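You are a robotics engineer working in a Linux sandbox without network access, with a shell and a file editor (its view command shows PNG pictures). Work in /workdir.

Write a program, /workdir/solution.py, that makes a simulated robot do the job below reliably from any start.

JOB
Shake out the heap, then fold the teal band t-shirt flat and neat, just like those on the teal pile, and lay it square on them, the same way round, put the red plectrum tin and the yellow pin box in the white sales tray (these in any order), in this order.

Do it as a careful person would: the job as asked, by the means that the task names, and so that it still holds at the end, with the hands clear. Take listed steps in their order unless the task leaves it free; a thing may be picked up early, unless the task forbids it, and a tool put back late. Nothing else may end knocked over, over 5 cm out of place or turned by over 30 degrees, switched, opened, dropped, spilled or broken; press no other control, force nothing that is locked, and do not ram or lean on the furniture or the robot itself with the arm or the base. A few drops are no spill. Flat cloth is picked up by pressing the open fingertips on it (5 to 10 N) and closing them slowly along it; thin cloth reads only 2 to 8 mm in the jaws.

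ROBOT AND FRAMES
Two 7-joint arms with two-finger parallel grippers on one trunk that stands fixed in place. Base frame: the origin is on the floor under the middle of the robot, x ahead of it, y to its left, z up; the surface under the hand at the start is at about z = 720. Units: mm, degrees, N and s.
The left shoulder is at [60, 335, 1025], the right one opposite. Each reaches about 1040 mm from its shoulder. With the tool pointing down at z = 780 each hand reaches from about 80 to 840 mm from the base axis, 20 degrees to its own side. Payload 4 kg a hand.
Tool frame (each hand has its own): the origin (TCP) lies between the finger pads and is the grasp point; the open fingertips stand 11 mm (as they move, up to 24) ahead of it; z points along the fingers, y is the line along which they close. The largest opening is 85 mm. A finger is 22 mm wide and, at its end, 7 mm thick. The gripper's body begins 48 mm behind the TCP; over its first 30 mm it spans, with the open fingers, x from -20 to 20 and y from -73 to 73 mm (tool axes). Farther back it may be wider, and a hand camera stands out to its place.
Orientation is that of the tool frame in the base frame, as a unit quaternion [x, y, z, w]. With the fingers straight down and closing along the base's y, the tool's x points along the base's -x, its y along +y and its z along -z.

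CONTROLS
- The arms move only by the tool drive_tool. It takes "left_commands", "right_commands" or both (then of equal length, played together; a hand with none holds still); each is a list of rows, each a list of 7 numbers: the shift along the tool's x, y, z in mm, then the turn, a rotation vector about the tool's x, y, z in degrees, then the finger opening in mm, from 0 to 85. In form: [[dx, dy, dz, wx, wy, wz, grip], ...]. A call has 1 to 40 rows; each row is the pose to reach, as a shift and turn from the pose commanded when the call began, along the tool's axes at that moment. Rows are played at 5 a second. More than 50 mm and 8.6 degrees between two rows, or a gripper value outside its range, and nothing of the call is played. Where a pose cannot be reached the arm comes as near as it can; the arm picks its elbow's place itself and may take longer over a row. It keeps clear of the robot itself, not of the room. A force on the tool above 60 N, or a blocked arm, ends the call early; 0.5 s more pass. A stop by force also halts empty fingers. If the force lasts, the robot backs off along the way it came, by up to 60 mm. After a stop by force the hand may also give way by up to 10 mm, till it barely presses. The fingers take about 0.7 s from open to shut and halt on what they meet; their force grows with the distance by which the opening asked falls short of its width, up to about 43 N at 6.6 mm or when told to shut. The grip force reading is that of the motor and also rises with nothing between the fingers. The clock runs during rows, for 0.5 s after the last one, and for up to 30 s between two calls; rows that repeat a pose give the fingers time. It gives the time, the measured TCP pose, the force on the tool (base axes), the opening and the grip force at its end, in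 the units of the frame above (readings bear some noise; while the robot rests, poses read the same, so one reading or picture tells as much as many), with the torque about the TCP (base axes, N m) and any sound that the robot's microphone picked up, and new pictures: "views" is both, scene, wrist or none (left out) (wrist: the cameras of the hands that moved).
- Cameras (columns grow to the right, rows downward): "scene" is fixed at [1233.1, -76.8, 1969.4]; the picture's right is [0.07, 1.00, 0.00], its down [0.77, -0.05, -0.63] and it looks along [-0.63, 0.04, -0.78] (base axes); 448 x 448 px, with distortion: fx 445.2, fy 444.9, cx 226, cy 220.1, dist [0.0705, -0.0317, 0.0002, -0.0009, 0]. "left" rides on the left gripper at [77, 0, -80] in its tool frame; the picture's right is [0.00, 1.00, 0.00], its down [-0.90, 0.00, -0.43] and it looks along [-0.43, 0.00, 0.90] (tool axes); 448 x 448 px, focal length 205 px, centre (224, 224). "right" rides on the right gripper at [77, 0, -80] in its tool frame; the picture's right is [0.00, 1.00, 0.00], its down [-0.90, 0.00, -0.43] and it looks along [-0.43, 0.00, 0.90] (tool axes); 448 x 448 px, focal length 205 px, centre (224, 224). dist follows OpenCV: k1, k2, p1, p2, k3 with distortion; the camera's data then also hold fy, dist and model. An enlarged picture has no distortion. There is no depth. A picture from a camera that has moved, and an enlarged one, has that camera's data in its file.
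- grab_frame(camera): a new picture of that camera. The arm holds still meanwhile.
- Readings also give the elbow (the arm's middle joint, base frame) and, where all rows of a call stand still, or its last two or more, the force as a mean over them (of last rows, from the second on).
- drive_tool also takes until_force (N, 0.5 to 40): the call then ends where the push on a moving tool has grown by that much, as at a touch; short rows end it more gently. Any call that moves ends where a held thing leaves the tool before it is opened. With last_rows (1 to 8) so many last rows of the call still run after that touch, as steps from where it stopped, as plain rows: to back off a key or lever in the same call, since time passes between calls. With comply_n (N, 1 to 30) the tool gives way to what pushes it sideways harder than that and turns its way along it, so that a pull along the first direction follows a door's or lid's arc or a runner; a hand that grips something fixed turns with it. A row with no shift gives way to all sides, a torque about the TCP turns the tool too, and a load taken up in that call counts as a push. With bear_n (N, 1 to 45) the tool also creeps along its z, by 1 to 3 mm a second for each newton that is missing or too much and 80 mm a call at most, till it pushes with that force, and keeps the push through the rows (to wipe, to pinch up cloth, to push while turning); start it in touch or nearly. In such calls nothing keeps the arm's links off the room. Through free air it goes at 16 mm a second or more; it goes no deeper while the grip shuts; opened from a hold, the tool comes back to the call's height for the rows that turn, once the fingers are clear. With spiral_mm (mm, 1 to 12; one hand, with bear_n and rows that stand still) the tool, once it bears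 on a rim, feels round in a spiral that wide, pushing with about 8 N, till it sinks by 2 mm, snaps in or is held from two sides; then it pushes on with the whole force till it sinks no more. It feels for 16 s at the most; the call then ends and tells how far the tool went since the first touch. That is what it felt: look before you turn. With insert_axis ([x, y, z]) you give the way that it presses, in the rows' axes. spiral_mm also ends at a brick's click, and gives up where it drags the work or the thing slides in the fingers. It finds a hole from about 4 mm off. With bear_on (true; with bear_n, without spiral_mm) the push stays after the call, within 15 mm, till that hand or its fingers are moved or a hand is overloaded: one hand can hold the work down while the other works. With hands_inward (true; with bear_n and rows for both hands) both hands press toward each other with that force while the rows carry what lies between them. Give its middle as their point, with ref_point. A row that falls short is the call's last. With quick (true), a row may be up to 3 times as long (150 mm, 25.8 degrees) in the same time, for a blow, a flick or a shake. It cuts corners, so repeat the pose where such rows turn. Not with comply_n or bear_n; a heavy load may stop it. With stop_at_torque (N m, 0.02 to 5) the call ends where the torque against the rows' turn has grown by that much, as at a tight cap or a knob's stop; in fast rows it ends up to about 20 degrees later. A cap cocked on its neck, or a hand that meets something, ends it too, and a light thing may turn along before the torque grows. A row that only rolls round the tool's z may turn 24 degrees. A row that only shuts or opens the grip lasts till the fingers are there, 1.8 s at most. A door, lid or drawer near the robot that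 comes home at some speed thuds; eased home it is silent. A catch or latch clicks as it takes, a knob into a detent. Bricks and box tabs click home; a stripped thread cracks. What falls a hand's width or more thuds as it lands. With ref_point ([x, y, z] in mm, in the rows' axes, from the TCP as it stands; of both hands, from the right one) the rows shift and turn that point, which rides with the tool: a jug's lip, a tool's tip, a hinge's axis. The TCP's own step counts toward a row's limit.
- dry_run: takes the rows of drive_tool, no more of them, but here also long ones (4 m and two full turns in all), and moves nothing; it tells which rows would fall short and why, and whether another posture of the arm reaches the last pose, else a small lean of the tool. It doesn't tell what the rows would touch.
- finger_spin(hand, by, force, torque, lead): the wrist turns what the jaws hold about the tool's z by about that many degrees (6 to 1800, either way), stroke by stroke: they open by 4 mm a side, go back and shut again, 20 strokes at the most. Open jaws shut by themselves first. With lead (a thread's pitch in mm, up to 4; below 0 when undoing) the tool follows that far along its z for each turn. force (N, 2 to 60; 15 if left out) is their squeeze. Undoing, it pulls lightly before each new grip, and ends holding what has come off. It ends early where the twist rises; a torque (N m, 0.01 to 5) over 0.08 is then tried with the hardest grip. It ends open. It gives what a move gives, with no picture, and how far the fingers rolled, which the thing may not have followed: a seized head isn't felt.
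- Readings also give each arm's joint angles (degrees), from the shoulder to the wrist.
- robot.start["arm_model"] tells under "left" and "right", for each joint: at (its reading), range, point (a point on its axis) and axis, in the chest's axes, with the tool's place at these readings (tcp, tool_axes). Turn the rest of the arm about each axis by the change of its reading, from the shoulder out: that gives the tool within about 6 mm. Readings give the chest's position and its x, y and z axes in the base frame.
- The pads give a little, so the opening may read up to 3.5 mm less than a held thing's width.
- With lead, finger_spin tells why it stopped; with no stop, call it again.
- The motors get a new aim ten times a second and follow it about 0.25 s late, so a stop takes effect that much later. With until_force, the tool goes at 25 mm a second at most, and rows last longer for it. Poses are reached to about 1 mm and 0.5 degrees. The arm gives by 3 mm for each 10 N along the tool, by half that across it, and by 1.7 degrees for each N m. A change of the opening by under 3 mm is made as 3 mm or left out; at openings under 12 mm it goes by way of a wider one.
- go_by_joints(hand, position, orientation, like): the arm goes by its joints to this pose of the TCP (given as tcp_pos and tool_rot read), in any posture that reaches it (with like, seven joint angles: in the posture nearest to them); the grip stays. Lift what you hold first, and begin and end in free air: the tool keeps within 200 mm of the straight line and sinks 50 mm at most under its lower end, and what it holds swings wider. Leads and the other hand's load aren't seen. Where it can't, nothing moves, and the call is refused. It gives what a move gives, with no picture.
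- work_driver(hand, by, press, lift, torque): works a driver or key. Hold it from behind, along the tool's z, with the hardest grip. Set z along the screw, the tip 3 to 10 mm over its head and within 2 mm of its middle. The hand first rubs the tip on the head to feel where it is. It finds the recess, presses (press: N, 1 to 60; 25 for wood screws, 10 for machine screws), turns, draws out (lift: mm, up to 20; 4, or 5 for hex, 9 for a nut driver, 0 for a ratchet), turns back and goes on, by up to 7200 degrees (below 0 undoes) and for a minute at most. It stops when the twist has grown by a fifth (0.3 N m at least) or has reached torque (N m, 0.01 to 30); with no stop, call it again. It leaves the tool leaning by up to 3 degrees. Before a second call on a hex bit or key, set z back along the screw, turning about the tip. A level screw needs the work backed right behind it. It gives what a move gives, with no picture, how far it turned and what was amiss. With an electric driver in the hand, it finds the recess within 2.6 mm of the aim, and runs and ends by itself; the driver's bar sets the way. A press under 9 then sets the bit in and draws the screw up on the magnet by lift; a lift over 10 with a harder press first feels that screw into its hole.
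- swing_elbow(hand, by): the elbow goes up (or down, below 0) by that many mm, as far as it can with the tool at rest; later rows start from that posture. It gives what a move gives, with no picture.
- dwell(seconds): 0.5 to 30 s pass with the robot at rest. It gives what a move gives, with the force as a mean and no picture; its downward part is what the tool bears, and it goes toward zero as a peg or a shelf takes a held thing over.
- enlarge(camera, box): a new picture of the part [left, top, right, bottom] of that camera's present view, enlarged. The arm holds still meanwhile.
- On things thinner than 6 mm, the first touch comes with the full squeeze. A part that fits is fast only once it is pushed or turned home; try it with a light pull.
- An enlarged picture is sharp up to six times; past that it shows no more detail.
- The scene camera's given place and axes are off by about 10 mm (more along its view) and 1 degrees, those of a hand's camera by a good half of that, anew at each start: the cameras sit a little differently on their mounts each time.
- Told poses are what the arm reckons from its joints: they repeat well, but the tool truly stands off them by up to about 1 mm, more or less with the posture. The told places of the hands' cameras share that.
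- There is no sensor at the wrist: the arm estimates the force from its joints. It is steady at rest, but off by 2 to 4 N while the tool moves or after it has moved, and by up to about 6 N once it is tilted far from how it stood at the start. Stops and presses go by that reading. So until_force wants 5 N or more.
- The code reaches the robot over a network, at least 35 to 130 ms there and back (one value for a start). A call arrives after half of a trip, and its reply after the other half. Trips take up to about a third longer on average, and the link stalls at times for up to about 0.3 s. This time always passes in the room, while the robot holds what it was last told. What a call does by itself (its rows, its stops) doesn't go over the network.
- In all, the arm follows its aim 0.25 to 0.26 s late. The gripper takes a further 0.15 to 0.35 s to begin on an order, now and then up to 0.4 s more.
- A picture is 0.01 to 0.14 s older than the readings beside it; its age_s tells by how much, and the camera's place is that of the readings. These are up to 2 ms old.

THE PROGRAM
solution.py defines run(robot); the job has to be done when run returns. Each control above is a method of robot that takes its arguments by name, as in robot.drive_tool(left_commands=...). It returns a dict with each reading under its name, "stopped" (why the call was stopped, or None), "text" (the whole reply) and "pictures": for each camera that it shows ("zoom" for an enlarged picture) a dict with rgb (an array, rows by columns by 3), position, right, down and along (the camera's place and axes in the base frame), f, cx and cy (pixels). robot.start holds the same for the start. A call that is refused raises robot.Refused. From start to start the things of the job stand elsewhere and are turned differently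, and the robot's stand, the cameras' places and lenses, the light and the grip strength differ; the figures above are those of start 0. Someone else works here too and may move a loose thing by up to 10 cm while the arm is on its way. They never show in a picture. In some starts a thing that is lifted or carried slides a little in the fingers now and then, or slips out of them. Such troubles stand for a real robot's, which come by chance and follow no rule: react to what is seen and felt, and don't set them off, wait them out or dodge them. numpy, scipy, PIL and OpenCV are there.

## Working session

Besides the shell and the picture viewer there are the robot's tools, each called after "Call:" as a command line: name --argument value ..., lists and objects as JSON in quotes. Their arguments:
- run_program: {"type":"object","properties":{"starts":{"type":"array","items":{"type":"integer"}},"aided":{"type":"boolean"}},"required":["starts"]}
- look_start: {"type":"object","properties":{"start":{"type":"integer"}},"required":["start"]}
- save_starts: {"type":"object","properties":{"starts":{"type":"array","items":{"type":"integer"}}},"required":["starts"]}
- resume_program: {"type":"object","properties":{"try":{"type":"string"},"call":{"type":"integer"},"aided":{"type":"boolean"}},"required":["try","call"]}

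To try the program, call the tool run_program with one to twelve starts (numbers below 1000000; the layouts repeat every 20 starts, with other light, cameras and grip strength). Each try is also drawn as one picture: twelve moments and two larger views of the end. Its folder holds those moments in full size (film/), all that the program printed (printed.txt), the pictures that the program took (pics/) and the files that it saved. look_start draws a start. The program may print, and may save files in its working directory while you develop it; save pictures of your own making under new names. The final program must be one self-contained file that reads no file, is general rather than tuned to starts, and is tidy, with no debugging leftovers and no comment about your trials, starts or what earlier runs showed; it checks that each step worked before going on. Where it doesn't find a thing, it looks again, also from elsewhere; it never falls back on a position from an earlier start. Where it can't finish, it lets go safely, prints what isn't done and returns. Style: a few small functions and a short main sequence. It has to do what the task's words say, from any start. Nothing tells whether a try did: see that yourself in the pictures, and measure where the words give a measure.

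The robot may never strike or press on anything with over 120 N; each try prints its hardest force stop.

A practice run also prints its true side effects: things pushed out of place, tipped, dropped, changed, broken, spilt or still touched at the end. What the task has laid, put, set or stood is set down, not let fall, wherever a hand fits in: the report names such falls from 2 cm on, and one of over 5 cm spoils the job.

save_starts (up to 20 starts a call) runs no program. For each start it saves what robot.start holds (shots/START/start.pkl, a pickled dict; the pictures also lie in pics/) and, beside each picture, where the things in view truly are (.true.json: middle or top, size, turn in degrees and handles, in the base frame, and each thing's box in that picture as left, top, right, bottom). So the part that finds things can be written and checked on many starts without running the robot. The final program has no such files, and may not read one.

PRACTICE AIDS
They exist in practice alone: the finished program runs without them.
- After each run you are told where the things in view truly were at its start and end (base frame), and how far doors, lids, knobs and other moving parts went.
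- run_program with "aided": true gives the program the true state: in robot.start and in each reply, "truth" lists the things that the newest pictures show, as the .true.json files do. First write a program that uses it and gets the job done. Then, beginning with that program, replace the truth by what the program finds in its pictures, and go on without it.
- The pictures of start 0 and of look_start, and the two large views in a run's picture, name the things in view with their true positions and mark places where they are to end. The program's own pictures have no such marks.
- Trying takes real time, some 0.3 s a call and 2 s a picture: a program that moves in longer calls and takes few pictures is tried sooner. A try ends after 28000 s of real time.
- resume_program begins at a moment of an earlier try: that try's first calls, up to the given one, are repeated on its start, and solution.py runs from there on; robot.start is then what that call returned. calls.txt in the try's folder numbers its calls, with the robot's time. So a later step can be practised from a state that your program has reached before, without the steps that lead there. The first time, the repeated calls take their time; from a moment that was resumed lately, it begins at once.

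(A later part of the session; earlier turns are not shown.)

```bash
cd /workdir; for s in 20 28 35 37 24; do echo == $s; grep -v "^#[0-9]* t=" runs/040_start$s/log.txt | cut -c1-200 | grep -v "survey\|find_thing\|found" | tail -42; done | head -230
```

```text
== 20
box [ 601. -447.] 1.0 [204. 172.]
top [ 601. -447.] 1.0 [204. 172.]
box [ 603. -447.] -0.0 [210. 178.]
top [ 603. -447.] -0.0 [210. 178.]
box [ 567. -447.] 1.0 [327. 267.]
table 719.6 [373. -52.] 0.5 work [402. -12.] pile [ 603. -447.] -0.0 [215. 187.] 807.5 board [ 567. -447.] [327. 267.] shift [0. 0.]
#23 enlarge left [[521.0, 320.0, 722.0], [498.0, 374.0, 721.0], [577.0, 446.0, 721.0], [444.0, 307.0, 721.0]] [472.0, 482.0, 722.0] 0.2 826.0 @take_heap/look
#30 enlarge left [[534.0, 40.0, 752.0], [524.0, 101.0, 741.0], [501.0, 62.0, 721.0], [475.0, -49.0, 723.0]] [455.0, 22.0, 730.0] 0.23 774.0 @shake_out/string_out/look
#38 enlarge right [[615.0, 17.0, 722.0], [530.0, -66.0, 721.0], [526.0, -114.0, 724.0], [521.0, 309.0, 744.0]] [461.0, 81.0, 741.0] 0.41 763.0 @shake_out/string_out/look
#44 enlarge scene [[619.0, 115.0, 808.0], [641.0, -179.0, 828.0], [544.0, -210.0, 1097.0], [569.0, 190.0, 1121.0]] [581.0, -16.0, 1006.0] 0.25 1131.0 @shake_out/spread/snap
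#48 enlarge left [[717.0, 135.0, 726.0], [725.0, -176.0, 726.0], [441.0, -237.0, 721.0], [418.0, 219.0, 733.0]] [530.0, -13.0, 726.0] 0.72 759.0 @lay_flat/look
#49 enlarge right [[717.0, 135.0, 726.0], [725.0, -176.0, 726.0], [441.0, -237.0, 721.0], [418.0, 219.0, 733.0]] [530.0, -13.0, 726.0] 0.72 759.0 @lay_flat/look
likeness 1.01 [-1. -0.]
flat False [387. -32.] 2.0 print False
#56 enlarge scene [[541.0, 134.0, 1195.0], [538.0, -153.0, 1181.0], [530.0, -175.0, 872.0], [526.0, 146.0, 866.0]] [487.0, -4.0, 805.0] 0.16 1209.0 @lay_flat/lay_from_hem/snap
#60 enlarge left [[832.0, 143.0, 722.0], [822.0, -153.0, 727.0], [470.0, -189.0, 725.0], [492.0, 230.0, 727.0]] [413.0, -9.0, 722.0] 0.94 745.0 @lay_flat/look
#61 enlarge right [[832.0, 143.0, 722.0], [822.0, -153.0, 727.0], [470.0, -189.0, 725.0], [492.0, 230.0, 727.0]] [413.0, -9.0, 722.0] 0.94 745.0 @lay_flat/look
likeness 1.01 [-1. -0.]
flat True [408. -13.] 1.2 print False
pinched [array([392., 123.]), array([391., 116.])]
#74 enlarge left [[828.0, 54.0, 742.0], [813.0, -45.0, 743.0], [481.0, -188.0, 724.0], [525.0, 228.0, 727.0]] [416.0, -7.0, 723.0] 0.78 754.0 @fold/fold_sides/look
#75 enlarge right [[828.0, 54.0, 742.0], [813.0, -45.0, 743.0], [481.0, -188.0, 724.0], [525.0, 228.0, 727.0]] [416.0, -7.0, 723.0] 0.78 754.0 @fold/fold_sides/look
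pinched [array([129., 208.]), array([ 86., 173.])]
#87 enlarge left [[816.0, 11.0, 746.0], [796.0, -14.0, 736.0], [459.0, -33.0, 733.0], [520.0, -43.0, 734.0]] [417.0, -10.0, 722.0] 0.51 758.0 @fold/fold_sides/look
#88 enlarge right [[816.0, 11.0, 746.0], [796.0, -14.0, 736.0], [459.0, -33.0, 733.0], [520.0, -43.0, 734.0]] [417.0, -10.0, 722.0] 0.51 758.0 @fold/fold_sides/look
widths [(30, 91, -85), (100, 92, -84), (170, 93, -83), (250, 96, -88), (330, 91, -85), (400, 82, -76)] -1 427
#96 enlarge left [[719.0, 10.0, 730.0], [722.0, -50.0, 731.0], [655.0, -70.0, 741.0], [689.0, -47.0, 743.0]] [763.0, 1.0, 726.0] 0.26 765.0 @fold/find_packet/look
#97 enlarge right [[719.0, 10.0, 730.0], [722.0, -50.0, 731.0], [655.0, -70.0, 741.0], [689.0, -47.0, 743.0]] [763.0, 1.0, 726.0] 0.26 765.0 @fold/find_packet/look
box [659.  -6.] 5.2 [204. 187.]
PRINT The folded shirt measures 204 x 187 mm, those on the pile 215 x 187 mm.
untidy 0.88
PRINT The shirt has to be begun again, as the folded shirt is not like those on the pile.
#100 enlarge left [[719.0, 10.0, 730.0], [722.0, -50.0, 731.0], [655.0, -70.0, 741.0], [689.0, -47.0, 743.0]] [763.0, 1.0, 726.0] 0.26 765.0 @take_again/look
#101 enlarge right [[719.0, 10.0, 730.0], [722.0, -50.0, 731.0], [655.0, -70.0, 741.0], [689.0, -47.0, 743.0]] [763.0, 1.0, 726.0] 0.26 765.0 @take_again/look
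#111 enlarge left [[518.0, 37.0, 722.0], [468.0, 210.0, 733.0], [458.0, 264.0, 740.0], [456.0, 55.0, 724.0]] [439.0, 238.0, 721.0] 0.27 790.0 @shake_out/string_out/look
#119 enlarge right [[454.0, 135.0, 722.0], [467.0, -133.0, 722.0], [506.0, -75.0, 721.0], [508.0, 320.0, 731.0]] [436.0, 126.0, 738.0] 0.39 763.0 @shake_out/string_out/look
#125 enlarge scene [[523.0, -32.0, 915.0], [537.0, -218.0, 1115.0], [676.0, -89.0, 831.0], [556.0, 207.0, 1106.0]] [591.0, 141.0, 910.0] 0.29 1133.0 @shake_out/spread/snap
#129 enlarge left [[573.0, -26.0, 722.0], [441.0, -233.0, 721.0], [731.0, -82.0, 722.0], [443.0, 202.0, 740.0]] [616.0, 153.0, 722.0] 0.7 753.0 @lay_flat/look
#130 enlarge right [[573.0, -26.0, 722.0], [441.0, -233.0, 721.0], [731.0, -82.0, 722.0], [443.0, 202.0, 740.0]] [616.0, 153.0, 722.0] 0.7 753.0 @lay_flat/look
likeness 0.85 [-1. -0.]
PRINT The shirt has to be begun again, as the hem does not lie open.
PRINT Not done: the shirt is not folded and on the pile.
== 28
#19 enlarge right [[516.0, 293.0, 722.0], [501.0, 349.0, 722.0], [591.0, 411.0, 721.0], [438.0, 291.0, 721.0]] [490.0, 459.0, 722.0] 0.2 826.0 @_job_init/look
box [ 632. -444.] 7.3 [204. 173.]
top [ 632. -444.] 7.3 [204. 173.]
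box [ 634. -444.] 7.3 [211. 178.]
top [ 634. -444.] 7.3 [211. 178.]
box [ 605. -447.] 8.3 [320. 267.]
table 719.9 [369. -55.] -0.2 work [400.  -5.] pile [ 634. -444.] 7.3 [216. 187.] 807.5 board [ 605. -447.] [320. 267.] shift [0. 0.]
#23 enlarge left [[516.0, 293.0, 722.0], [501.0, 349.0, 722.0], [591.0, 411.0, 721.0], [438.0, 291.0, 721.0]] [490.0, 459.0, 722.0] 0.2 826.0 @take_heap/look
#30 enlarge left [[536.0, 68.0, 744.0], [501.0, 121.0, 730.0], [474.0, 88.0, 721.0], [456.0, -33.0, 722.0]] [423.0, 62.0, 732.0] 0.24 777.0 @shake_out/string_out/look
#38 enlarge right [[484.0, 3.0, 757.0], [527.0, -55.0, 722.0], [498.0, -99.0, 730.0], [516.0, 313.0, 746.0]] [475.0, 89.0, 751.0] 0.36 769.0 @shake_out/string_out/look
#44 enlarge scene [[556.0, -31.0, 869.0], [573.0, -208.0, 1035.0], [539.0, -227.0, 1060.0], [563.0, 186.0, 1122.0]] [572.0, -9.0, 990.0] 0.2 1135.0 @shake_out/spread/snap
#48 enlarge left [[658.0, -5.0, 724.0], [513.0, -200.0, 733.0], [472.0, -217.0, 721.0], [416.0, 215.0, 730.0]] [542.0, 1.0, 726.0] 0.5 766.0 @lay_flat/look
#49 enlarge right [[658.0, -5.0, 724.0], [513.0, -200.0, 733.0], [472.0, -217.0, 721.0], [416.0, 215.0, 730.0]] [542.0, 1.0, 726.0] 0.5 766.0 @lay_flat/look
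likeness 0.95 [-1.  0.]
flat False [345.  90.] -43.6 print False
#55 enlarge scene [[533.0, 128.0, 1210.0], [546.0, -118.0, 1189.0], [539.0, -146.0, 1182.0], [477.0, 74.0, 871.0]] [452.0, -84.0, 1068.0] 0.2 1211.0 @lay_flat/lay_from_hem/snap
#59 enlarge left [[819.0, 133.0, 732.0], [828.0, -118.0, 733.0], [822.0, -156.0, 722.0], [455.0, 72.0, 727.0]] [642.0, -103.0, 744.0] 0.56 764.0 @lay_flat/look
#60 enlarge right [[819.0, 133.0, 732.0], [828.0, -118.0, 733.0], [822.0, -156.0, 722.0], [455.0, 72.0, 727.0]] [642.0, -103.0, 744.0] 0.56 764.0 @lay_flat/look
likeness 0.98 [-1.  0.]
flat False [500. -30.] 1.6 print False
#66 enlarge scene [[533.0, 135.0, 1210.0], [542.0, -124.0, 1196.0], [539.0, -150.0, 1184.0], [468.0, 71.0, 872.0]] [450.0, -108.0, 1052.0] 0.2 1214.0 @lay_flat/lay_from_hem/snap
#70 enlarge left [[823.0, 139.0, 728.0], [831.0, -121.0, 733.0], [830.0, -154.0, 721.0], [457.0, 73.0, 728.0]] [639.0, -112.0, 734.0] 0.58 766.0 @lay_flat/look
#71 enlarge right [[823.0, 139.0, 728.0], [831.0, -121.0, 733.0], [830.0, -154.0, 721.0], [457.0, 73.0, 728.0]] [639.0, -112.0, 734.0] 0.58 766.0 @lay_flat/look
likeness 0.99 [-1.  0.]
flat False [498. -27.] 3.0 print False
#78 enlarge scene [[536.0, 137.0, 1216.0], [539.0, -126.0, 1198.0], [539.0, -154.0, 1185.0], [459.0, 73.0, 877.0]] [449.0, -117.0, 1048.0] 0.2 1218.0 @lay_flat/lay_from_hem/snap
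#82 enlarge left [[823.0, 144.0, 728.0], [826.0, -122.0, 731.0], [828.0, -159.0, 721.0], [456.0, 69.0, 728.0]] [636.0, -115.0, 723.0] 0.6 764.0 @lay_flat/look
#83 enlarge right [[823.0, 144.0, 728.0], [826.0, -122.0, 731.0], [828.0, -159.0, 721.0], [456.0, 69.0, 728.0]] [636.0, -115.0, 723.0] 0.6 764.0 @lay_flat/look
likeness 0.97 [-1.  0.]
flat False [489. -20.] 2.5 print False
PRINT The shirt has to be begun again, as the shirt would not lie flat on its print.
#86 enlarge left [[823.0, 144.0, 728.0], [826.0, -122.0, 731.0], [828.0, -159.0, 721.0], [456.0, 69.0, 728.0]] [636.0, -115.0, 723.0] 0.6 764.0 @take_again/look
#87 enlarge right [[823.0, 144.0, 728.0], [826.0, -122.0, 731.0], [828.0, -159.0, 721.0], [456.0, 69.0, 728.0]] [636.0, -115.0, 723.0] 0.6 764.0 @take_again/look
#97 enlarge left [[501.0, 114.0, 722.0], [488.0, 261.0, 722.0], [501.0, 308.0, 721.0], [462.0, -82.0, 721.0]] [382.0, 143.0, 723.0] 0.34 775.0 @shake_out/string_out/look
#105 enlarge right [[501.0, 76.0, 722.0], [476.0, -82.0, 722.0], [440.0, -39.0, 721.0], [511.0, 314.0, 745.0]] [515.0, 99.0, 740.0] 0.36 770.0 @shake_out/string_out/look
#111 enlarge scene [[595.0, -76.0, 958.0], [544.0, -193.0, 1100.0], [613.0, -110.0, 823.0], [556.0, 185.0, 1120.0]] [498.0, 55.0, 956.0] 0.18 1142.0 @shake_out/spread/snap
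#115 enlarge left [[576.0, -62.0, 731.0], [430.0, -228.0, 722.0], [710.0, -81.0, 731.0], [434.0, 174.0, 740.0]] [535.0, 36.0, 722.0] 0.53 755.0 @lay_flat/look
#116 enlarge right [[576.0, -62.0, 731.0], [430.0, -228.0, 722.0], [710.0, -81.0, 731.0], [434.0, 174.0, 740.0]] [535.0, 36.0, 722.0] 0.53 755.0 @lay_flat/look
likeness 0.73 [-1.  0.]
PRINT The shirt has to be begun again, as the hem does not lie open.
PRINT Not done: the shirt is not folded and on the pile.
== 35
box [ 561. -324.] 1.3 [203. 172.]
top [ 561. -324.] 1.3 [203. 172.]
box [ 562. -324.] 1.3 [208. 176.]
top [ 562. -324.] 1.3 [208. 176.]
box [ 526. -325.] 1.3 [325. 265.]
table 719.8 [322.  87.] -0.2 work [352. 117.] pile [ 562. -324.] 1.3 [213. 185.] 809.4 board [ 526. -325.] [325. 265.] shift [0. 0.]
#23 enlarge left [[463.0, 472.0, 722.0], [451.0, 530.0, 722.0], [545.0, 586.0, 721.0], [385.0, 476.0, 721.0]] [448.0, 640.0, 722.0] 0.21 826.0 @take_heap/look
#30 enlarge left [[484.0, 149.0, 747.0], [500.0, 182.0, 737.0], [435.0, 172.0, 721.0], [421.0, 71.0, 724.0]] [397.0, 139.0, 730.0] 0.24 776.0 @shake_out/string_out/look
#39 enlarge right [[403.0, 115.0, 742.0], [501.0, 92.0, 722.0], [462.0, 12.0, 725.0], [474.0, 439.0, 743.0]] [401.0, 199.0, 739.0] 0.34 777.0 @shake_out/string_out/look
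#45 enlarge scene [[462.0, 229.0, 790.0], [480.0, -64.0, 816.0], [490.0, -81.0, 1103.0], [520.0, 318.0, 1122.0]] [480.0, 80.0, 1082.0] 0.22 1133.0 @shake_out/spread/snap
#49 enlarge left [[675.0, 264.0, 722.0], [673.0, -38.0, 732.0], [385.0, -98.0, 724.0], [391.0, 339.0, 759.0]] [368.0, 87.0, 723.0] 0.74 763.0 @lay_flat/look
#50 enlarge right [[675.0, 264.0, 722.0], [673.0, -38.0, 732.0], [385.0, -98.0, 724.0], [391.0, 339.0, 759.0]] [368.0, 87.0, 723.0] 0.74 763.0 @lay_flat/look
likeness 1.0 [-1.  0.]
flat False [348. 109.] 0.1 print False
#57 enlarge scene [[495.0, 255.0, 1199.0], [481.0, -16.0, 1172.0], [468.0, -62.0, 857.0], [497.0, 287.0, 864.0]] [443.0, 135.0, 796.0] 0.17 1213.0 @lay_flat/lay_from_hem/snap
#61 enlarge left [[785.0, 262.0, 722.0], [766.0, -29.0, 723.0], [420.0, -99.0, 728.0], [448.0, 361.0, 730.0]] [357.0, 123.0, 722.0] 0.96 745.0 @lay_flat/look
#62 enlarge right [[785.0, 262.0, 722.0], [766.0, -29.0, 723.0], [420.0, -99.0, 728.0], [448.0, 361.0, 730.0]] [357.0, 123.0, 722.0] 0.96 745.0 @lay_flat/look
likeness 1.02 [-1.  0.]
flat True [352. 127.] -1.9 print False
pinched [array([389., 120.]), array([394., 125.])]
#75 enlarge left [[766.0, 169.0, 737.0], [761.0, 52.0, 734.0], [453.0, -98.0, 728.0], [473.0, 355.0, 730.0]] [361.0, 123.0, 722.0] 0.77 750.0 @fold/fold_sides/look
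#76 enlarge right [[766.0, 169.0, 737.0], [761.0, 52.0, 734.0], [453.0, -98.0, 728.0], [473.0, 355.0, 730.0]] [361.0, 123.0, 722.0] 0.77 750.0 @fold/fold_sides/look
pinched [array([126., 206.]), array([118., 192.])]
#89 enlarge left [[755.0, 126.0, 737.0], [751.0, 109.0, 732.0], [447.0, 141.0, 748.0], [457.0, 94.0, 738.0]] [363.0, 123.0, 722.0] 0.53 752.0 @fold/fold_sides/look
#90 enlarge right [[755.0, 126.0, 737.0], [751.0, 109.0, 732.0], [447.0, 141.0, 748.0], [457.0, 94.0, 738.0]] [363.0, 123.0, 722.0] 0.53 752.0 @fold/fold_sides/look
widths [(30, 91, -91), (100, 91, -97), (170, 91, -99), (250, 94, -99), (330, 92, -90), (400, 80, -80)] -1 432
#99 enlarge left [[717.0, 119.0, 733.0], [710.0, 98.0, 728.0], [662.0, 134.0, 725.0], [682.0, 84.0, 734.0]] [754.0, 110.0, 727.0] 0.26 762.0 @fold/find_packet/look
#100 enlarge right [[717.0, 119.0, 733.0], [710.0, 98.0, 728.0], [662.0, 134.0, 725.0], [682.0, 84.0, 734.0]] [754.0, 110.0, 727.0] 0.26 762.0 @fold/find_packet/look
box [653. 111.] -2.5 [202. 196.]
PRINT The folded shirt measures 202 x 196 mm, those on the pile 213 x 185 mm.
untidy 0.89
PRINT The shirt has to be begun again, as the folded shirt is not like those on the pile.
#103 enlarge left [[717.0, 119.0, 733.0], [710.0, 98.0, 728.0], [662.0, 134.0, 725.0], [682.0, 84.0, 734.0]] [754.0, 110.0, 727.0] 0.26 762.0 @take_again/look
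#104 enlarge right [[717.0, 119.0, 733.0], [710.0, 98.0, 728.0], [662.0, 134.0, 725.0], [682.0, 84.0, 734.0]] [754.0, 110.0, 727.0] 0.26 762.0 @take_again/look
#114 enlarge left [[458.0, 180.0, 722.0], [414.0, 248.0, 745.0], [509.0, 287.0, 733.0], [536.0, 238.0, 721.0]] [473.0, 248.0, 758.0] 0.25 776.0 @shake_out/string_out/look
#122 enlarge right [[391.0, 93.0, 745.0], [436.0, 96.0, 722.0], [537.0, 84.0, 743.0], [490.0, 407.0, 721.0]] [424.0, 305.0, 722.0] 0.42 787.0 @shake_out/string_out/look
#128 enlarge scene [[459.0, 54.0, 866.0], [482.0, -63.0, 1040.0], [510.0, -32.0, 925.0], [531.0, 272.0, 1080.0]] [483.0, 211.0, 990.0] 0.19 1148.0 @shake_out/spread/snap
#132 enlarge left [[603.0, 95.0, 727.0], [422.0, -49.0, 722.0], [558.0, -10.0, 721.0], [407.0, 249.0, 751.0]] [466.0, 226.0, 722.0] 0.44 772.0 @lay_flat/look
#133 enlarge right [[603.0, 95.0, 727.0], [422.0, -49.0, 722.0], [558.0, -10.0, 721.0], [407.0, 249.0, 751.0]] [466.0, 226.0, 722.0] 0.44 772.0 @lay_flat/look
likeness 0.82 [-1.  0.]
PRINT The shirt has to be begun again, as the hem does not lie open.
PRINT Not done: the shirt is not folded and on the pile.
== 37
top [ 540. -417.] -14.9 [210. 177.]
box [ 505. -408.] -14.9 [322. 265.]
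table 719.7 [274.  -2.] -0.4 work [305.  98.] pile [ 540. -417.] -14.9 [215. 186.] 807.3 board [ 505. -408.] [322. 265.] shift [0. 0.]
#23 enlarge left [[395.0, 418.0, 722.0], [386.0, 476.0, 721.0], [482.0, 527.0, 721.0], [317.0, 424.0, 721.0]] [388.0, 586.0, 722.0] 0.21 827.0 @take_heap/look
#30 enlarge left [[416.0, 153.0, 758.0], [405.0, 217.0, 739.0], [397.0, 177.0, 721.0], [357.0, 73.0, 725.0]] [363.0, 151.0, 725.0] 0.23 782.0 @shake_out/string_out/look
#38 enlarge right [[373.0, 100.0, 761.0], [442.0, 40.0, 722.0], [407.0, 8.0, 738.0], [426.0, 422.0, 746.0]] [331.0, 196.0, 739.0] 0.31 783.0 @shake_out/string_out/look
#44 enlarge scene [[419.0, 211.0, 797.0], [439.0, -81.0, 812.0], [437.0, -91.0, 1109.0], [472.0, 289.0, 1123.0]] [420.0, 61.0, 1062.0] 0.18 1156.0 @shake_out/spread/snap
#48 enlarge left [[625.0, 249.0, 729.0], [644.0, -55.0, 722.0], [324.0, -111.0, 737.0], [365.0, 294.0, 739.0]] [299.0, 62.0, 722.0] 0.75 773.0 @lay_flat/look
#49 enlarge right [[625.0, 249.0, 729.0], [644.0, -55.0, 722.0], [324.0, -111.0, 737.0], [365.0, 294.0, 739.0]] [299.0, 62.0, 722.0] 0.75 773.0 @lay_flat/look
likeness 1.01 [-1.  0.]
flat False [297.  79.] 3.4 print False
#55 enlarge scene [[446.0, 233.0, 1202.0], [441.0, -42.0, 1187.0], [423.0, -72.0, 872.0], [446.0, 261.0, 870.0]] [395.0, 94.0, 805.0] 0.16 1212.0 @lay_flat/lay_from_hem/snap
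#59 enlarge left [[734.0, 243.0, 723.0], [728.0, -66.0, 722.0], [407.0, -130.0, 721.0], [427.0, 312.0, 721.0]] [308.0, 95.0, 722.0] 0.96 753.0 @lay_flat/look
#60 enlarge right [[734.0, 243.0, 723.0], [728.0, -66.0, 722.0], [407.0, -130.0, 721.0], [427.0, 312.0, 721.0]] [308.0, 95.0, 722.0] 0.96 753.0 @lay_flat/look
likeness 1.01 [-1.  0.]
flat True [301.  96.] -0.6 print False
pinched [array([389., 126.]), array([391., 128.])]
#71 enlarge left [[717.0, 129.0, 740.0], [718.0, 41.0, 732.0], [423.0, -129.0, 721.0], [443.0, 312.0, 721.0]] [312.0, 97.0, 722.0] 0.77 753.0 @fold/fold_sides/look
#72 enlarge right [[717.0, 129.0, 740.0], [718.0, 41.0, 732.0], [423.0, -129.0, 721.0], [443.0, 312.0, 721.0]] [312.0, 97.0, 722.0] 0.77 753.0 @fold/fold_sides/look
pinched [array([152., 177.]), array([132., 194.])]
#84 enlarge left [[727.0, 111.0, 727.0], [706.0, 81.0, 738.0], [414.0, 119.0, 744.0], [422.0, 101.0, 738.0]] [312.0, 95.0, 722.0] 0.52 758.0 @fold/fold_sides/look
#85 enlarge right [[727.0, 111.0, 727.0], [706.0, 81.0, 738.0], [414.0, 119.0, 744.0], [422.0, 101.0, 738.0]] [312.0, 95.0, 722.0] 0.52 758.0 @fold/fold_sides/look
widths [(30, 92, -92), (100, 90, -94), (170, 84, -96), (250, 85, -95), (330, 83, -93), (400, 85, -81)] 0 432
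#93 enlarge left [[717.0, 111.0, 730.0], [701.0, 77.0, 728.0], [676.0, 113.0, 728.0], [671.0, 95.0, 730.0]] [763.0, 84.0, 722.0] 0.28 757.0 @fold/find_packet/look
#94 enlarge right [[717.0, 111.0, 730.0], [701.0, 77.0, 728.0], [676.0, 113.0, 728.0], [671.0, 95.0, 730.0]] [763.0, 84.0, 722.0] 0.28 757.0 @fold/find_packet/look
box [654.  85.] -0.5 [216. 190.]
PRINT The folded shirt measures 216 x 190 mm, those on the pile 215 x 186 mm.
untidy 0.59
#97 enlarge right [[717.0, 111.0, 730.0], [701.0, 77.0, 728.0], [676.0, 113.0, 728.0], [671.0, 95.0, 730.0]] [763.0, 84.0, 722.0] 0.28 757.0 @stack/outline/look
box [ 540. -416.] -14.9 [209. 177.]
top [ 540. -416.] -14.9 [209. 177.]
PRINT The shirt has to be begun again, as a hand stopped 74 mm short.
#109 enlarge left [[515.0, 92.0, 746.0], [525.0, 154.0, 722.0], [444.0, 85.0, 721.0], [488.0, 114.0, 746.0]] [539.0, 55.0, 733.0] 0.2 788.0 @take_again/look
#110 enlarge right [[515.0, 92.0, 746.0], [525.0, 154.0, 722.0], [444.0, 85.0, 721.0], [488.0, 114.0, 746.0]] [539.0, 55.0, 733.0] 0.2 788.0 @take_again/look
#121 enlarge left [[454.0, 25.0, 722.0], [449.0, 225.0, 729.0], [401.0, 388.0, 721.0], [339.0, 44.0, 725.0]] [368.0, 278.0, 722.0] 0.34 771.0 @shake_out/string_out/look
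#129 enlarge right [[436.0, 425.0, 752.0], [465.0, 159.0, 730.0], [456.0, 18.0, 721.0], [425.0, 87.0, 736.0]] [303.0, 29.0, 722.0] 0.35 790.0 @shake_out/string_out/look
#135 enlarge scene [[478.0, 294.0, 1129.0], [412.0, 114.0, 929.0], [449.0, -97.0, 1119.0], [455.0, 209.0, 815.0]] [476.0, -35.0, 906.0] 0.16 1138.0 @shake_out/spread/snap
#139 enlarge left [[252.0, 318.0, 717.0], [445.0, 135.0, 722.0], [325.0, -127.0, 727.0], [580.0, 243.0, 723.0]] [536.0, -20.0, 722.0] 0.63 756.0 @lay_flat/look
#140 enlarge right [[252.0, 318.0, 717.0], [445.0, 135.0, 722.0], [325.0, -127.0, 727.0], [580.0, 243.0, 723.0]] [536.0, -20.0, 722.0] 0.63 756.0 @lay_flat/look
likeness 0.88 [-1.  0.]
PRINT The shirt has to be begun again, as the hem does not lie open.
PRINT Not done: the shirt is not folded and on the pile.
== 24
#19 enlarge right [[525.0, 478.0, 722.0], [518.0, 536.0, 722.0], [617.0, 584.0, 721.0], [448.0, 487.0, 721.0]] [525.0, 646.0, 722.0] 0.2 826.0 @_job_init/look
box [ 661. -358.] -8.4 [200. 169.]
top [ 661. -358.] -8.4 [200. 169.]
box [ 662. -357.] -8.4 [207. 175.]
top [ 662. -357.] -8.4 [207. 175.]
box [ 631. -353.] -8.4 [310. 261.]
table 719.7 [425.  90.] -0.4 work [455.  89.] pile [ 662. -357.] -8.4 [212. 184.] 806.6 board [ 631. -353.] [310. 261.] shift [0. 0.]
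#23 enlarge left [[525.0, 478.0, 722.0], [518.0, 536.0, 722.0], [617.0, 584.0, 721.0], [448.0, 487.0, 721.0]] [525.0, 646.0, 722.0] 0.2 826.0 @take_heap/look
#30 enlarge left [[590.0, 144.0, 738.0], [563.0, 207.0, 735.0], [524.0, 162.0, 721.0], [508.0, 49.0, 725.0]] [481.0, 137.0, 734.0] 0.25 771.0 @shake_out/string_out/look
#38 enlarge right [[663.0, 129.0, 722.0], [538.0, 44.0, 722.0], [528.0, 4.0, 724.0], [579.0, 407.0, 744.0]] [580.0, 200.0, 748.0] 0.43 760.0 @shake_out/string_out/look
#44 enlarge scene [[612.0, 67.0, 877.0], [614.0, -98.0, 1064.0], [595.0, -129.0, 1054.0], [626.0, 282.0, 1124.0]] [645.0, 85.0, 1012.0] 0.21 1133.0 @shake_out/spread/snap
#48 enlarge left [[703.0, 95.0, 723.0], [515.0, -83.0, 723.0], [504.0, -116.0, 721.0], [454.0, 314.0, 730.0]] [584.0, 95.0, 726.0] 0.44 778.0 @lay_flat/look
#49 enlarge right [[703.0, 95.0, 723.0], [515.0, -83.0, 723.0], [504.0, -116.0, 721.0], [454.0, 314.0, 730.0]] [584.0, 95.0, 726.0] 0.44 778.0 @lay_flat/look
likeness 0.93 [-1.  0.]
flat False [375. 192.] -45.4 print False
#55 enlarge scene [[590.0, 233.0, 1193.0], [605.0, -44.0, 1154.0], [599.0, -56.0, 1182.0], [540.0, 185.0, 862.0]] [540.0, 144.0, 1093.0] 0.18 1218.0 @lay_flat/lay_from_hem/snap
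#59 enlarge left [[876.0, 248.0, 722.0], [859.0, -22.0, 722.0], [892.0, -52.0, 721.0], [517.0, 177.0, 724.0]] [752.0, 135.0, 734.0] 0.5 756.0 @lay_flat/look
#60 enlarge right [[876.0, 248.0, 722.0], [859.0, -22.0, 722.0], [892.0, -52.0, 721.0], [517.0, 177.0, 724.0]] [752.0, 135.0, 734.0] 0.5 756.0 @lay_flat/look
likeness 0.96 [-1.  0.]
flat False [575.  88.] -0.8 print False
#66 enlarge scene [[591.0, 235.0, 1188.0], [593.0, 84.0, 966.0], [576.0, -60.0, 1186.0], [541.0, 212.0, 886.0]] [526.0, 114.0, 1066.0] 0.19 1214.0 @lay_flat/lay_from_hem/snap
#70 enlarge left [[883.0, 237.0, 722.0], [630.0, 86.0, 721.0], [867.0, -57.0, 721.0], [527.0, 201.0, 724.0]] [696.0, 100.0, 735.0] 0.48 755.0 @lay_flat/look
#71 enlarge right [[883.0, 237.0, 722.0], [630.0, 86.0, 721.0], [867.0, -57.0, 721.0], [527.0, 201.0, 724.0]] [696.0, 100.0, 735.0] 0.48 755.0 @lay_flat/look
likeness 0.68 [-1.  0.]
PRINT The shirt has to be begun again, as the hem does not lie open.
#74 enlarge left [[883.0, 237.0, 722.0], [630.0, 86.0, 721.0], [867.0, -57.0, 721.0], [527.0, 201.0, 724.0]] [696.0, 100.0, 735.0] 0.48 755.0 @take_again/look
#75 enlarge right [[883.0, 237.0, 722.0], [630.0, 86.0, 721.0], [867.0, -57.0, 721.0], [527.0, 201.0, 724.0]] [696.0, 100.0, 735.0] 0.48 755.0 @take_again/look
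#87 enlarge left [[551.0, 48.0, 721.0], [593.0, 199.0, 721.0], [544.0, 379.0, 721.0], [522.0, -10.0, 727.0]] [443.0, 228.0, 722.0] 0.36 772.0 @shake_out/string_out/look
#96 enlarge right [[572.0, 115.0, 744.0], [525.0, -15.0, 722.0], [488.0, 33.0, 721.0], [574.0, 408.0, 749.0]] [572.0, 176.0, 751.0] 0.34 775.0 @shake_out/string_out/look
#102 enlarge scene [[628.0, 18.0, 932.0], [591.0, -111.0, 1101.0], [662.0, -9.0, 799.0], [620.0, 293.0, 1126.0]] [560.0, 193.0, 911.0] 0.19 1132.0 @shake_out/spread/snap
#106 enlarge left [[641.0, 29.0, 735.0], [482.0, -129.0, 722.0], [782.0, 10.0, 728.0], [494.0, 267.0, 752.0]] [634.0, 216.0, 722.0] 0.6 753.0 @lay_flat/look
#107 enlarge right [[641.0, 29.0, 735.0], [482.0, -129.0, 722.0], [782.0, 10.0, 728.0], [494.0, 267.0, 752.0]] [634.0, 216.0, 722.0] 0.6 753.0 @lay_flat/look
likeness 0.84 [-1.  0.]
PRINT The shirt has to be begun again, as the hem does not lie open.
PRINT Not done: the shirt is not folded and on the pile.
```

```bash
cd /workdir && cat dev/show.py dev/lg.py dev/pp.py
```

```text
"""show.py RUN [cols] [size] [first]: scene snaps as they are, left pictures from above."""
import sys, re, pickle, numpy as np, cv2, os
sys.path.insert(0, '/workdir/dev'); import vis
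runs = sys.argv[1].split(','); cols, size, first = [int(a) for a in sys.argv[2:5]] + [4, 400, 0][len(sys.argv[2:5]):]; ims = []
pat = sys.argv[5] if len(sys.argv) > 5 else ''
for run in runs:
  mine = []
  for l in open(f'/workdir/runs/{run}/log.txt'):
    m = re.match(r'#(\d+) enlarge (\w+)', l)
    if not m or not re.search(pat, l.split('@')[-1]): continue
    k, cam = int(m.group(1)), m.group(2); raw = cam == 'scene' or 'side_view' in l
    if cam == 'right' and not raw and 'find' not in l or cam == 'right' and 'find_packet' in l: continue
    p, t = pickle.load(open(f'/workdir/runs/{run}/pic{k:03d}.pkl', 'rb'))
    if raw or not t: im = cv2.resize(p['rgb'], (size, size), interpolation=cv2.INTER_AREA)
    else:
        c = t['centre']; half = 280 if "find" not in l else 170; cell = 2 * half / size
        im = cv2.resize(vis.top(p, c, half, cell, c[2]), (size, size))
        for j, q in enumerate(t['own_corners'] + [t['neck']]):
            px = (int((c[1] + half - q[1]) / cell), int((c[0] + half - q[0]) / cell)); cv2.circle(im, px, 2, (255, 0, 255), -1)
        cv2.line(im, (5, size - 6), (5 + int(50 / cell), size - 6), (255, 255, 255), 1)
    cv2.putText(im, f"{run} #{k} top {t['top_z'] if t else ''}", (3, 12), 0, .4, (255, 255, 0), 1); mine.append(im)
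  ims += mine[first:]
if os.path.exists('/workdir/v/b.png'): os.remove('/workdir/v/b.png')
vis.grid(ims, cols, '/workdir/v/b.png')
import sys, re
f, a = sys.argv[1], int(sys.argv[2]) if len(sys.argv) > 2 else 0
b = int(sys.argv[3]) if len(sys.argv) > 3 else 999; k = 0
for l in open(f'/workdir/runs/{f}/log.txt'):
    m = re.match(r'#(\d+)', l); k = int(m.group(1)) if m else k
    if not a <= k <= b: continue
    l = re.sub(r' real=\d+', '', l.strip()); l = re.sub(r'(\d\d)\.\d+', r'\1', l).replace(', ', ',')
    if 'q' not in sys.argv[4:]: l = re.sub(r' q=\[[^\]]*\]', '', l)
    if re.match(r'#\d+ (enlarge|grab)', l) and 'c' not in sys.argv[4:]: l = ' '.join(l.split()[:3] + l.split()[-2:])
    print(l[:330])
import sys,pickle,cv2,numpy as np
run=sys.argv[1]; ims=[]
for k in sys.argv[2:]:
    p,t=pickle.load(open(f'/workdir/runs/{run}/pic{int(k):03d}.pkl','rb')); im=cv2.resize(p['rgb'],(400,400)); cv2.putText(im,k,(3,12),0,.4,(255,255,0),1); ims.append(im)
cv2.imwrite('/workdir/v/a.png',np.hstack(ims)[...,::-1])
```

```bash
cd /workdir && python dev/show.py 040_start20,040_start28,040_start37,040_start24 6 300 0 'shake_out|lay_flat|take_again|take_heap'
```

```text
(no output)
```

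View /workdir/v/b.png

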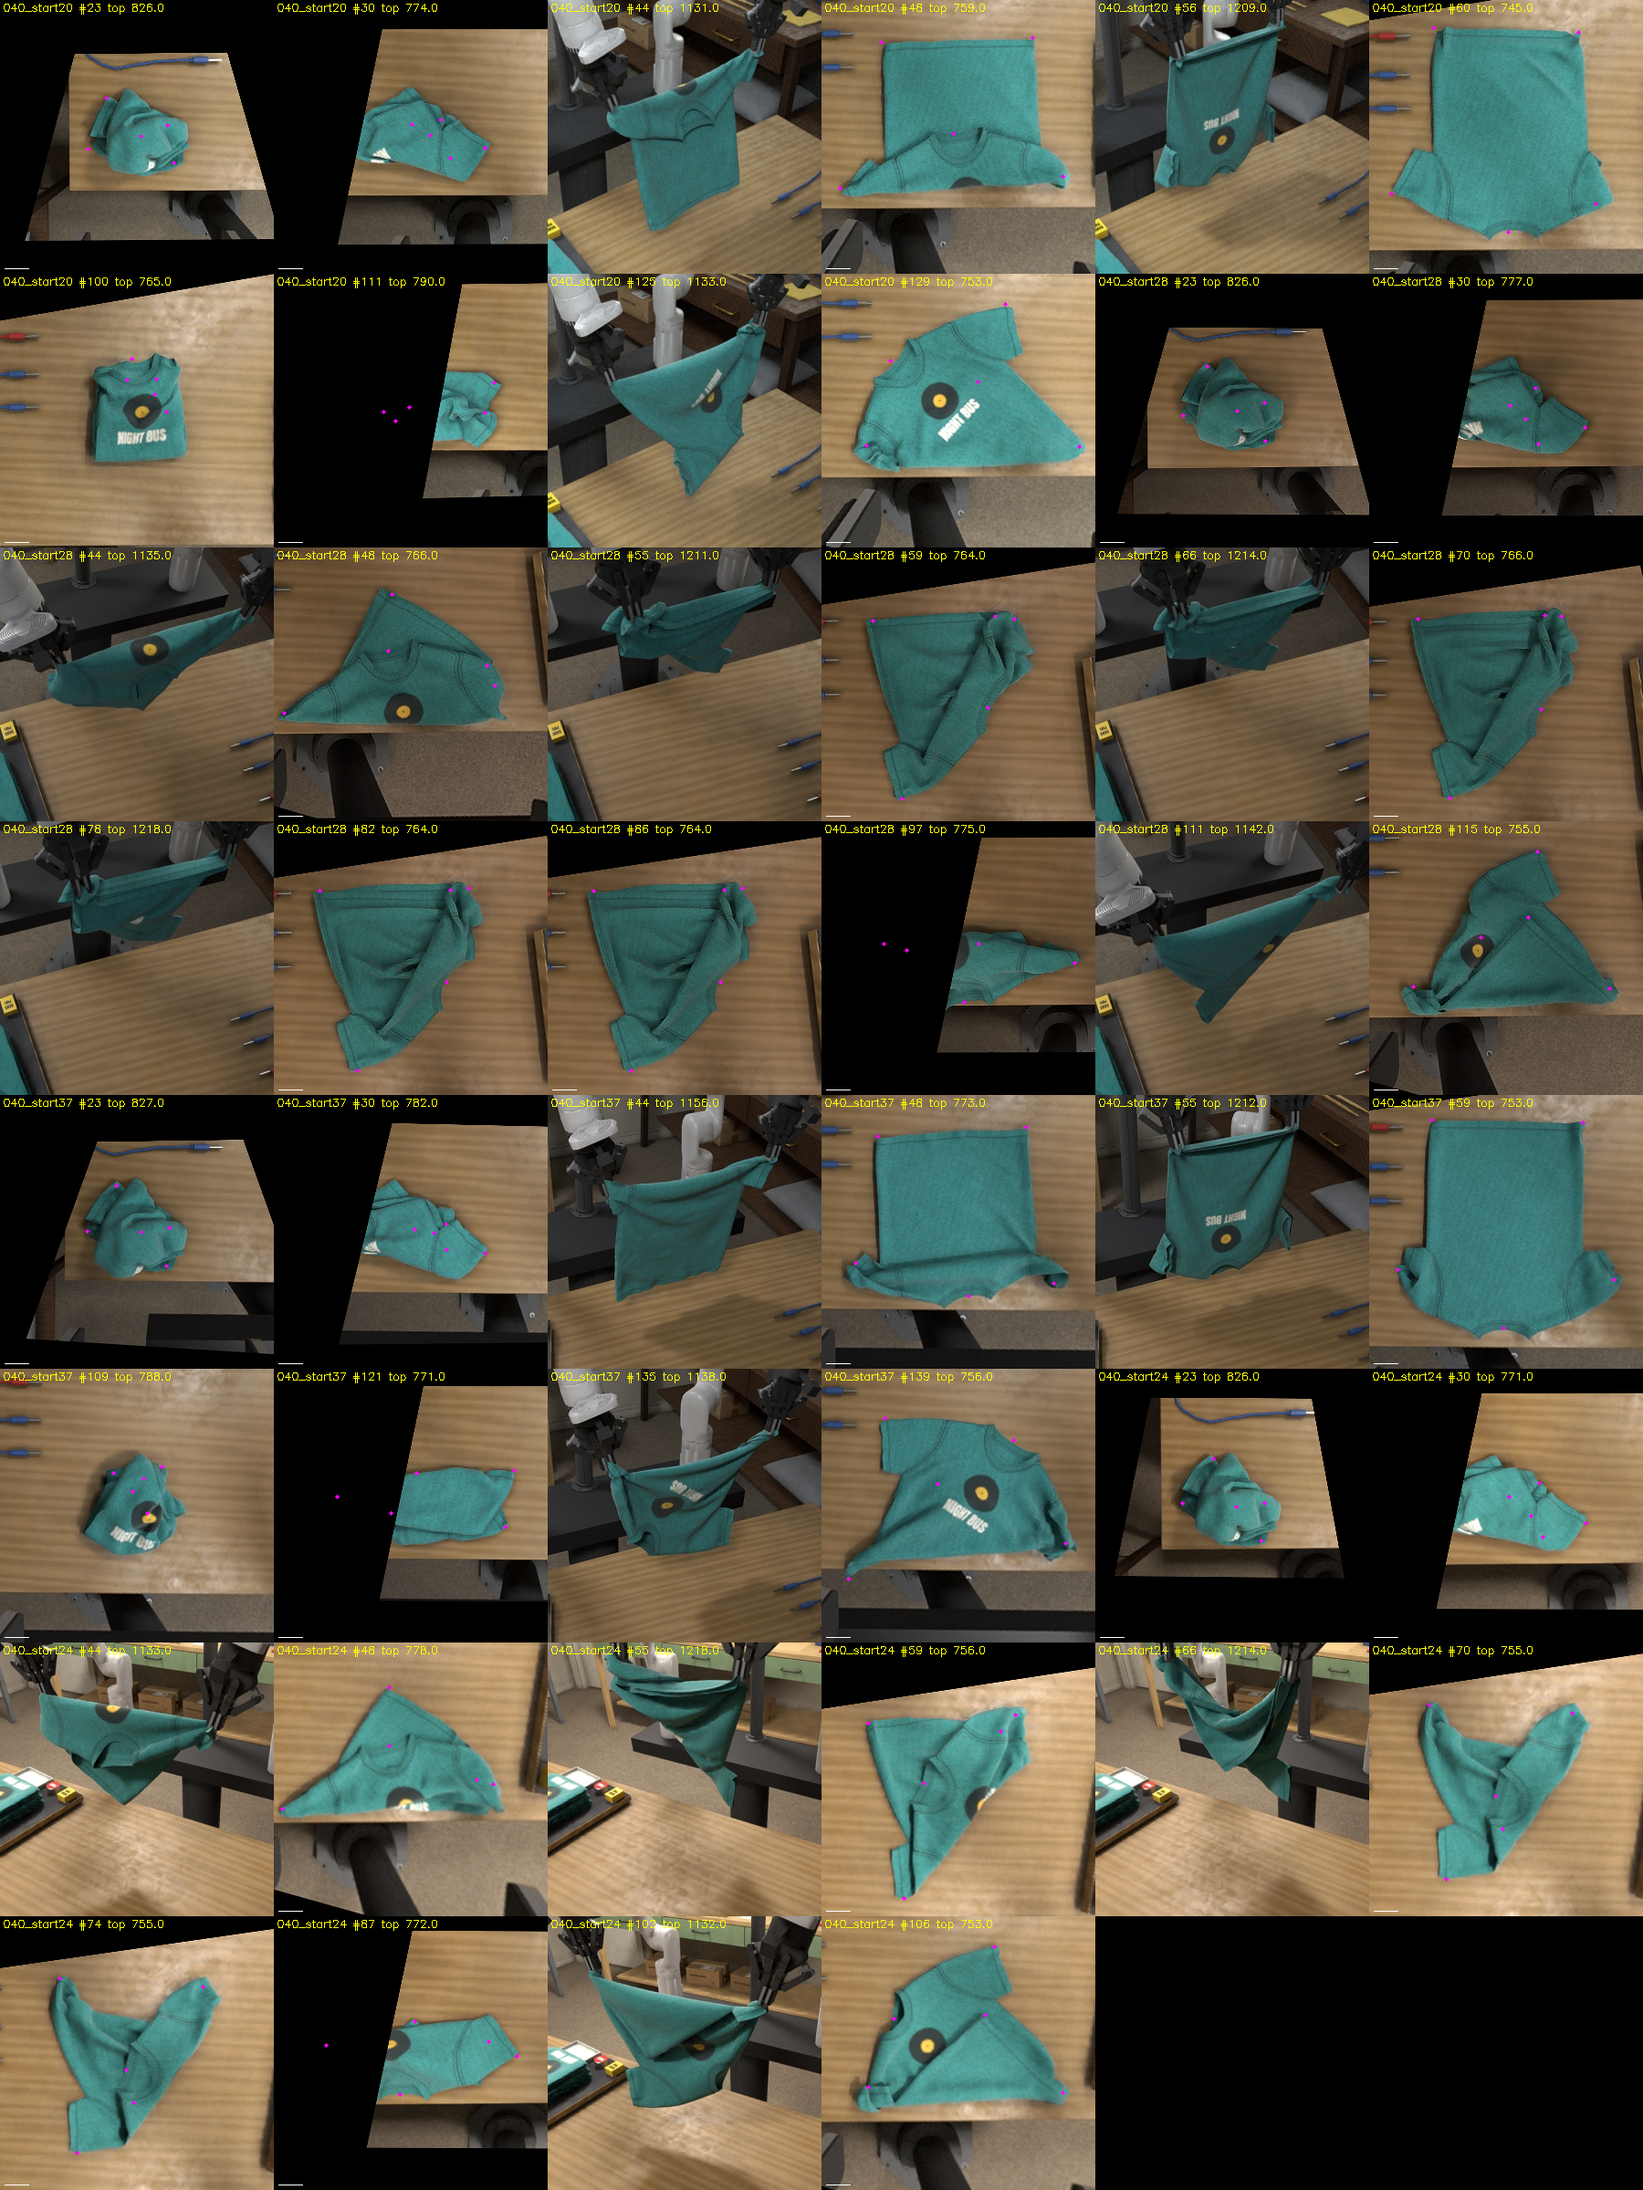

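```bash
cd /workdir && python dev/lg.py 040_start37 97 108 q | cut -c1-420; ls runs/039_start2 | head -20; grep -n "2 \* (length" runs/039_start2/*.py runs/038_start5/*.py; python dev/show.py 040_start31,040_start38,040_start25,040_start23,040_start34,040_start21,040_start27 6 300 0 'find_packet|snap.*XX|carry|stack/snap|side_view'
```

```text
#97 enlarge right 757 @stack/outline/look
box [ 540. -416.] -14 [209. 177.]
top [ 540. -416.] -14 [209. 177.]
#98 t=192 n=7 l [673,163,755] F[0.6,-0.4,-0.1] o=53 q=[-2,57,-21,79,7,34,-12] r [672,5.8,758] F[0.4,-0.5,0.4] o=53 q=[15,62,-20,66,13,39,-32] @stack/carry/pinch
#99 t=194 n=3 l [674,160,748] F[-0.8,1.3,4.2] o=53 q=[-2,58,-20,79,7,33,-12] r [672,8.2,749] F[0.2,-0.4,0.6] o=53 q=[15,62,-20,66,13,38,-32] @stack/carry/pinch
#100 t=195 n=3 l [673,161,747] F[-2.6,2.9,7.4] o=54 q=[-2,58,-20,79,7,33,-13] r [673,9.0,749] F[-3.4,-2.4,7.7] o=53 q=[16,62,-20,66,13,38,-32] @stack/carry/pinch
#101 t=198 n=9 l [675,137,750] F[-0.6,4.1,6.8] o=7.6 q=[1,58,-20,78,6,34,-15] r [674,33,750] F[-1.4,-4.4,8.1] o=7.6 q=[18,64,-20,63,13,39,-34] @stack/carry/pinch
#102 t=206 n=26 l [447,-261,994] F[-1.0,-0.8,0.0] o=7.2 q=[78,36,14,90,-116,-25,70] r [421,-394,999] F[0.8,3.6,0.8] o=7.2 q=[-93,54,-121,137,78,54,-77] !left hand out of reach,approached as far as the arm can: row 23 (row 23: the arm would meet the other arm; short by 31 mm and 1.0 degrees) @stack/carry
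#103 t=207 n=1 l [447,-260,994] F[-1.1,-1.2,-0.4] o=7.2 q=[79,36,14,90,-116,-25,70] r [422,-394,1000] F[0.4,4.2,0.1] o=7.2 q=[-93,54,-120,137,78,54,-77] @stack/carry/arrive
PRINT The shirt has to be begun again,as a hand stopped 74 mm short.
#104 t=210 n=13 l [454,106,1003] F[0.2,-0.6,-0.5] o=7.2 q=[14,14,-19,100,-173,-53,157] r [445,-124,1004] F[1.0,0.8,1.9] o=0.0 q=[-19,35,-80,98,45,73,-84] !stopped in row 7 (right hand): the held thing left the tool; the commanded pose is now the measured one @set_down
#105 t=213 n=5 l [459,103,1073] F[1.0,-0.5,1.2] o=50 q=[17,22,-19,76,-173,-84,157] r [449,-123,1074] F[-0.5,-1.0,1.5] o=50 q=[-14,38,-80,78,37,94,-75] @set_down
#106 t=216 n=5 l [506,496,1122] F[0.6,-1.3,-0.4] o=84 q=[-33,19,-19,70,-174,-85,176] r [507,-501,1122] F[-0.3,-0.8,0.3] o=85 q=[-60,43,-92,69,49,101,-36] @set_down/ease
#107 t=228 n=0 l [506,497,1123] F[0.6,-1.4,-0.6] o=84 q=[-12,18,14,71,-5,85,5] @set_down/ease/untwist
#108 t=231 n=6 l [454,236,1142] F[0.4,0.2,0.3] o=84 q=[1,8,2,83,-18,85,2] r [450,-37,1143] F[0.3,-0.5,1.5] o=85 q=[-16,37,-90,74,35,84,-65] @take_again/look
bench.pkl
calls.txt
film
film.png
log.txt
pic002.pkl
pic003.pkl
pic005.pkl
pic006.pkl
pic008.pkl
pic009.pkl
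pic011.pkl
pic012.pkl
pic013.pkl
pic014.pkl
pic019.pkl
pic023.pkl
pic030.pkl
pic038.pkl
pic044.pkl
runs/039_start2/solution.py:995:    end = np.mean([along for along, _ in held.values()]) + 2 * (length - 11)
runs/038_start5/solution.py:983:    end = np.mean([along for along, _ in held.values()]) + 2 * (length - 23)
```

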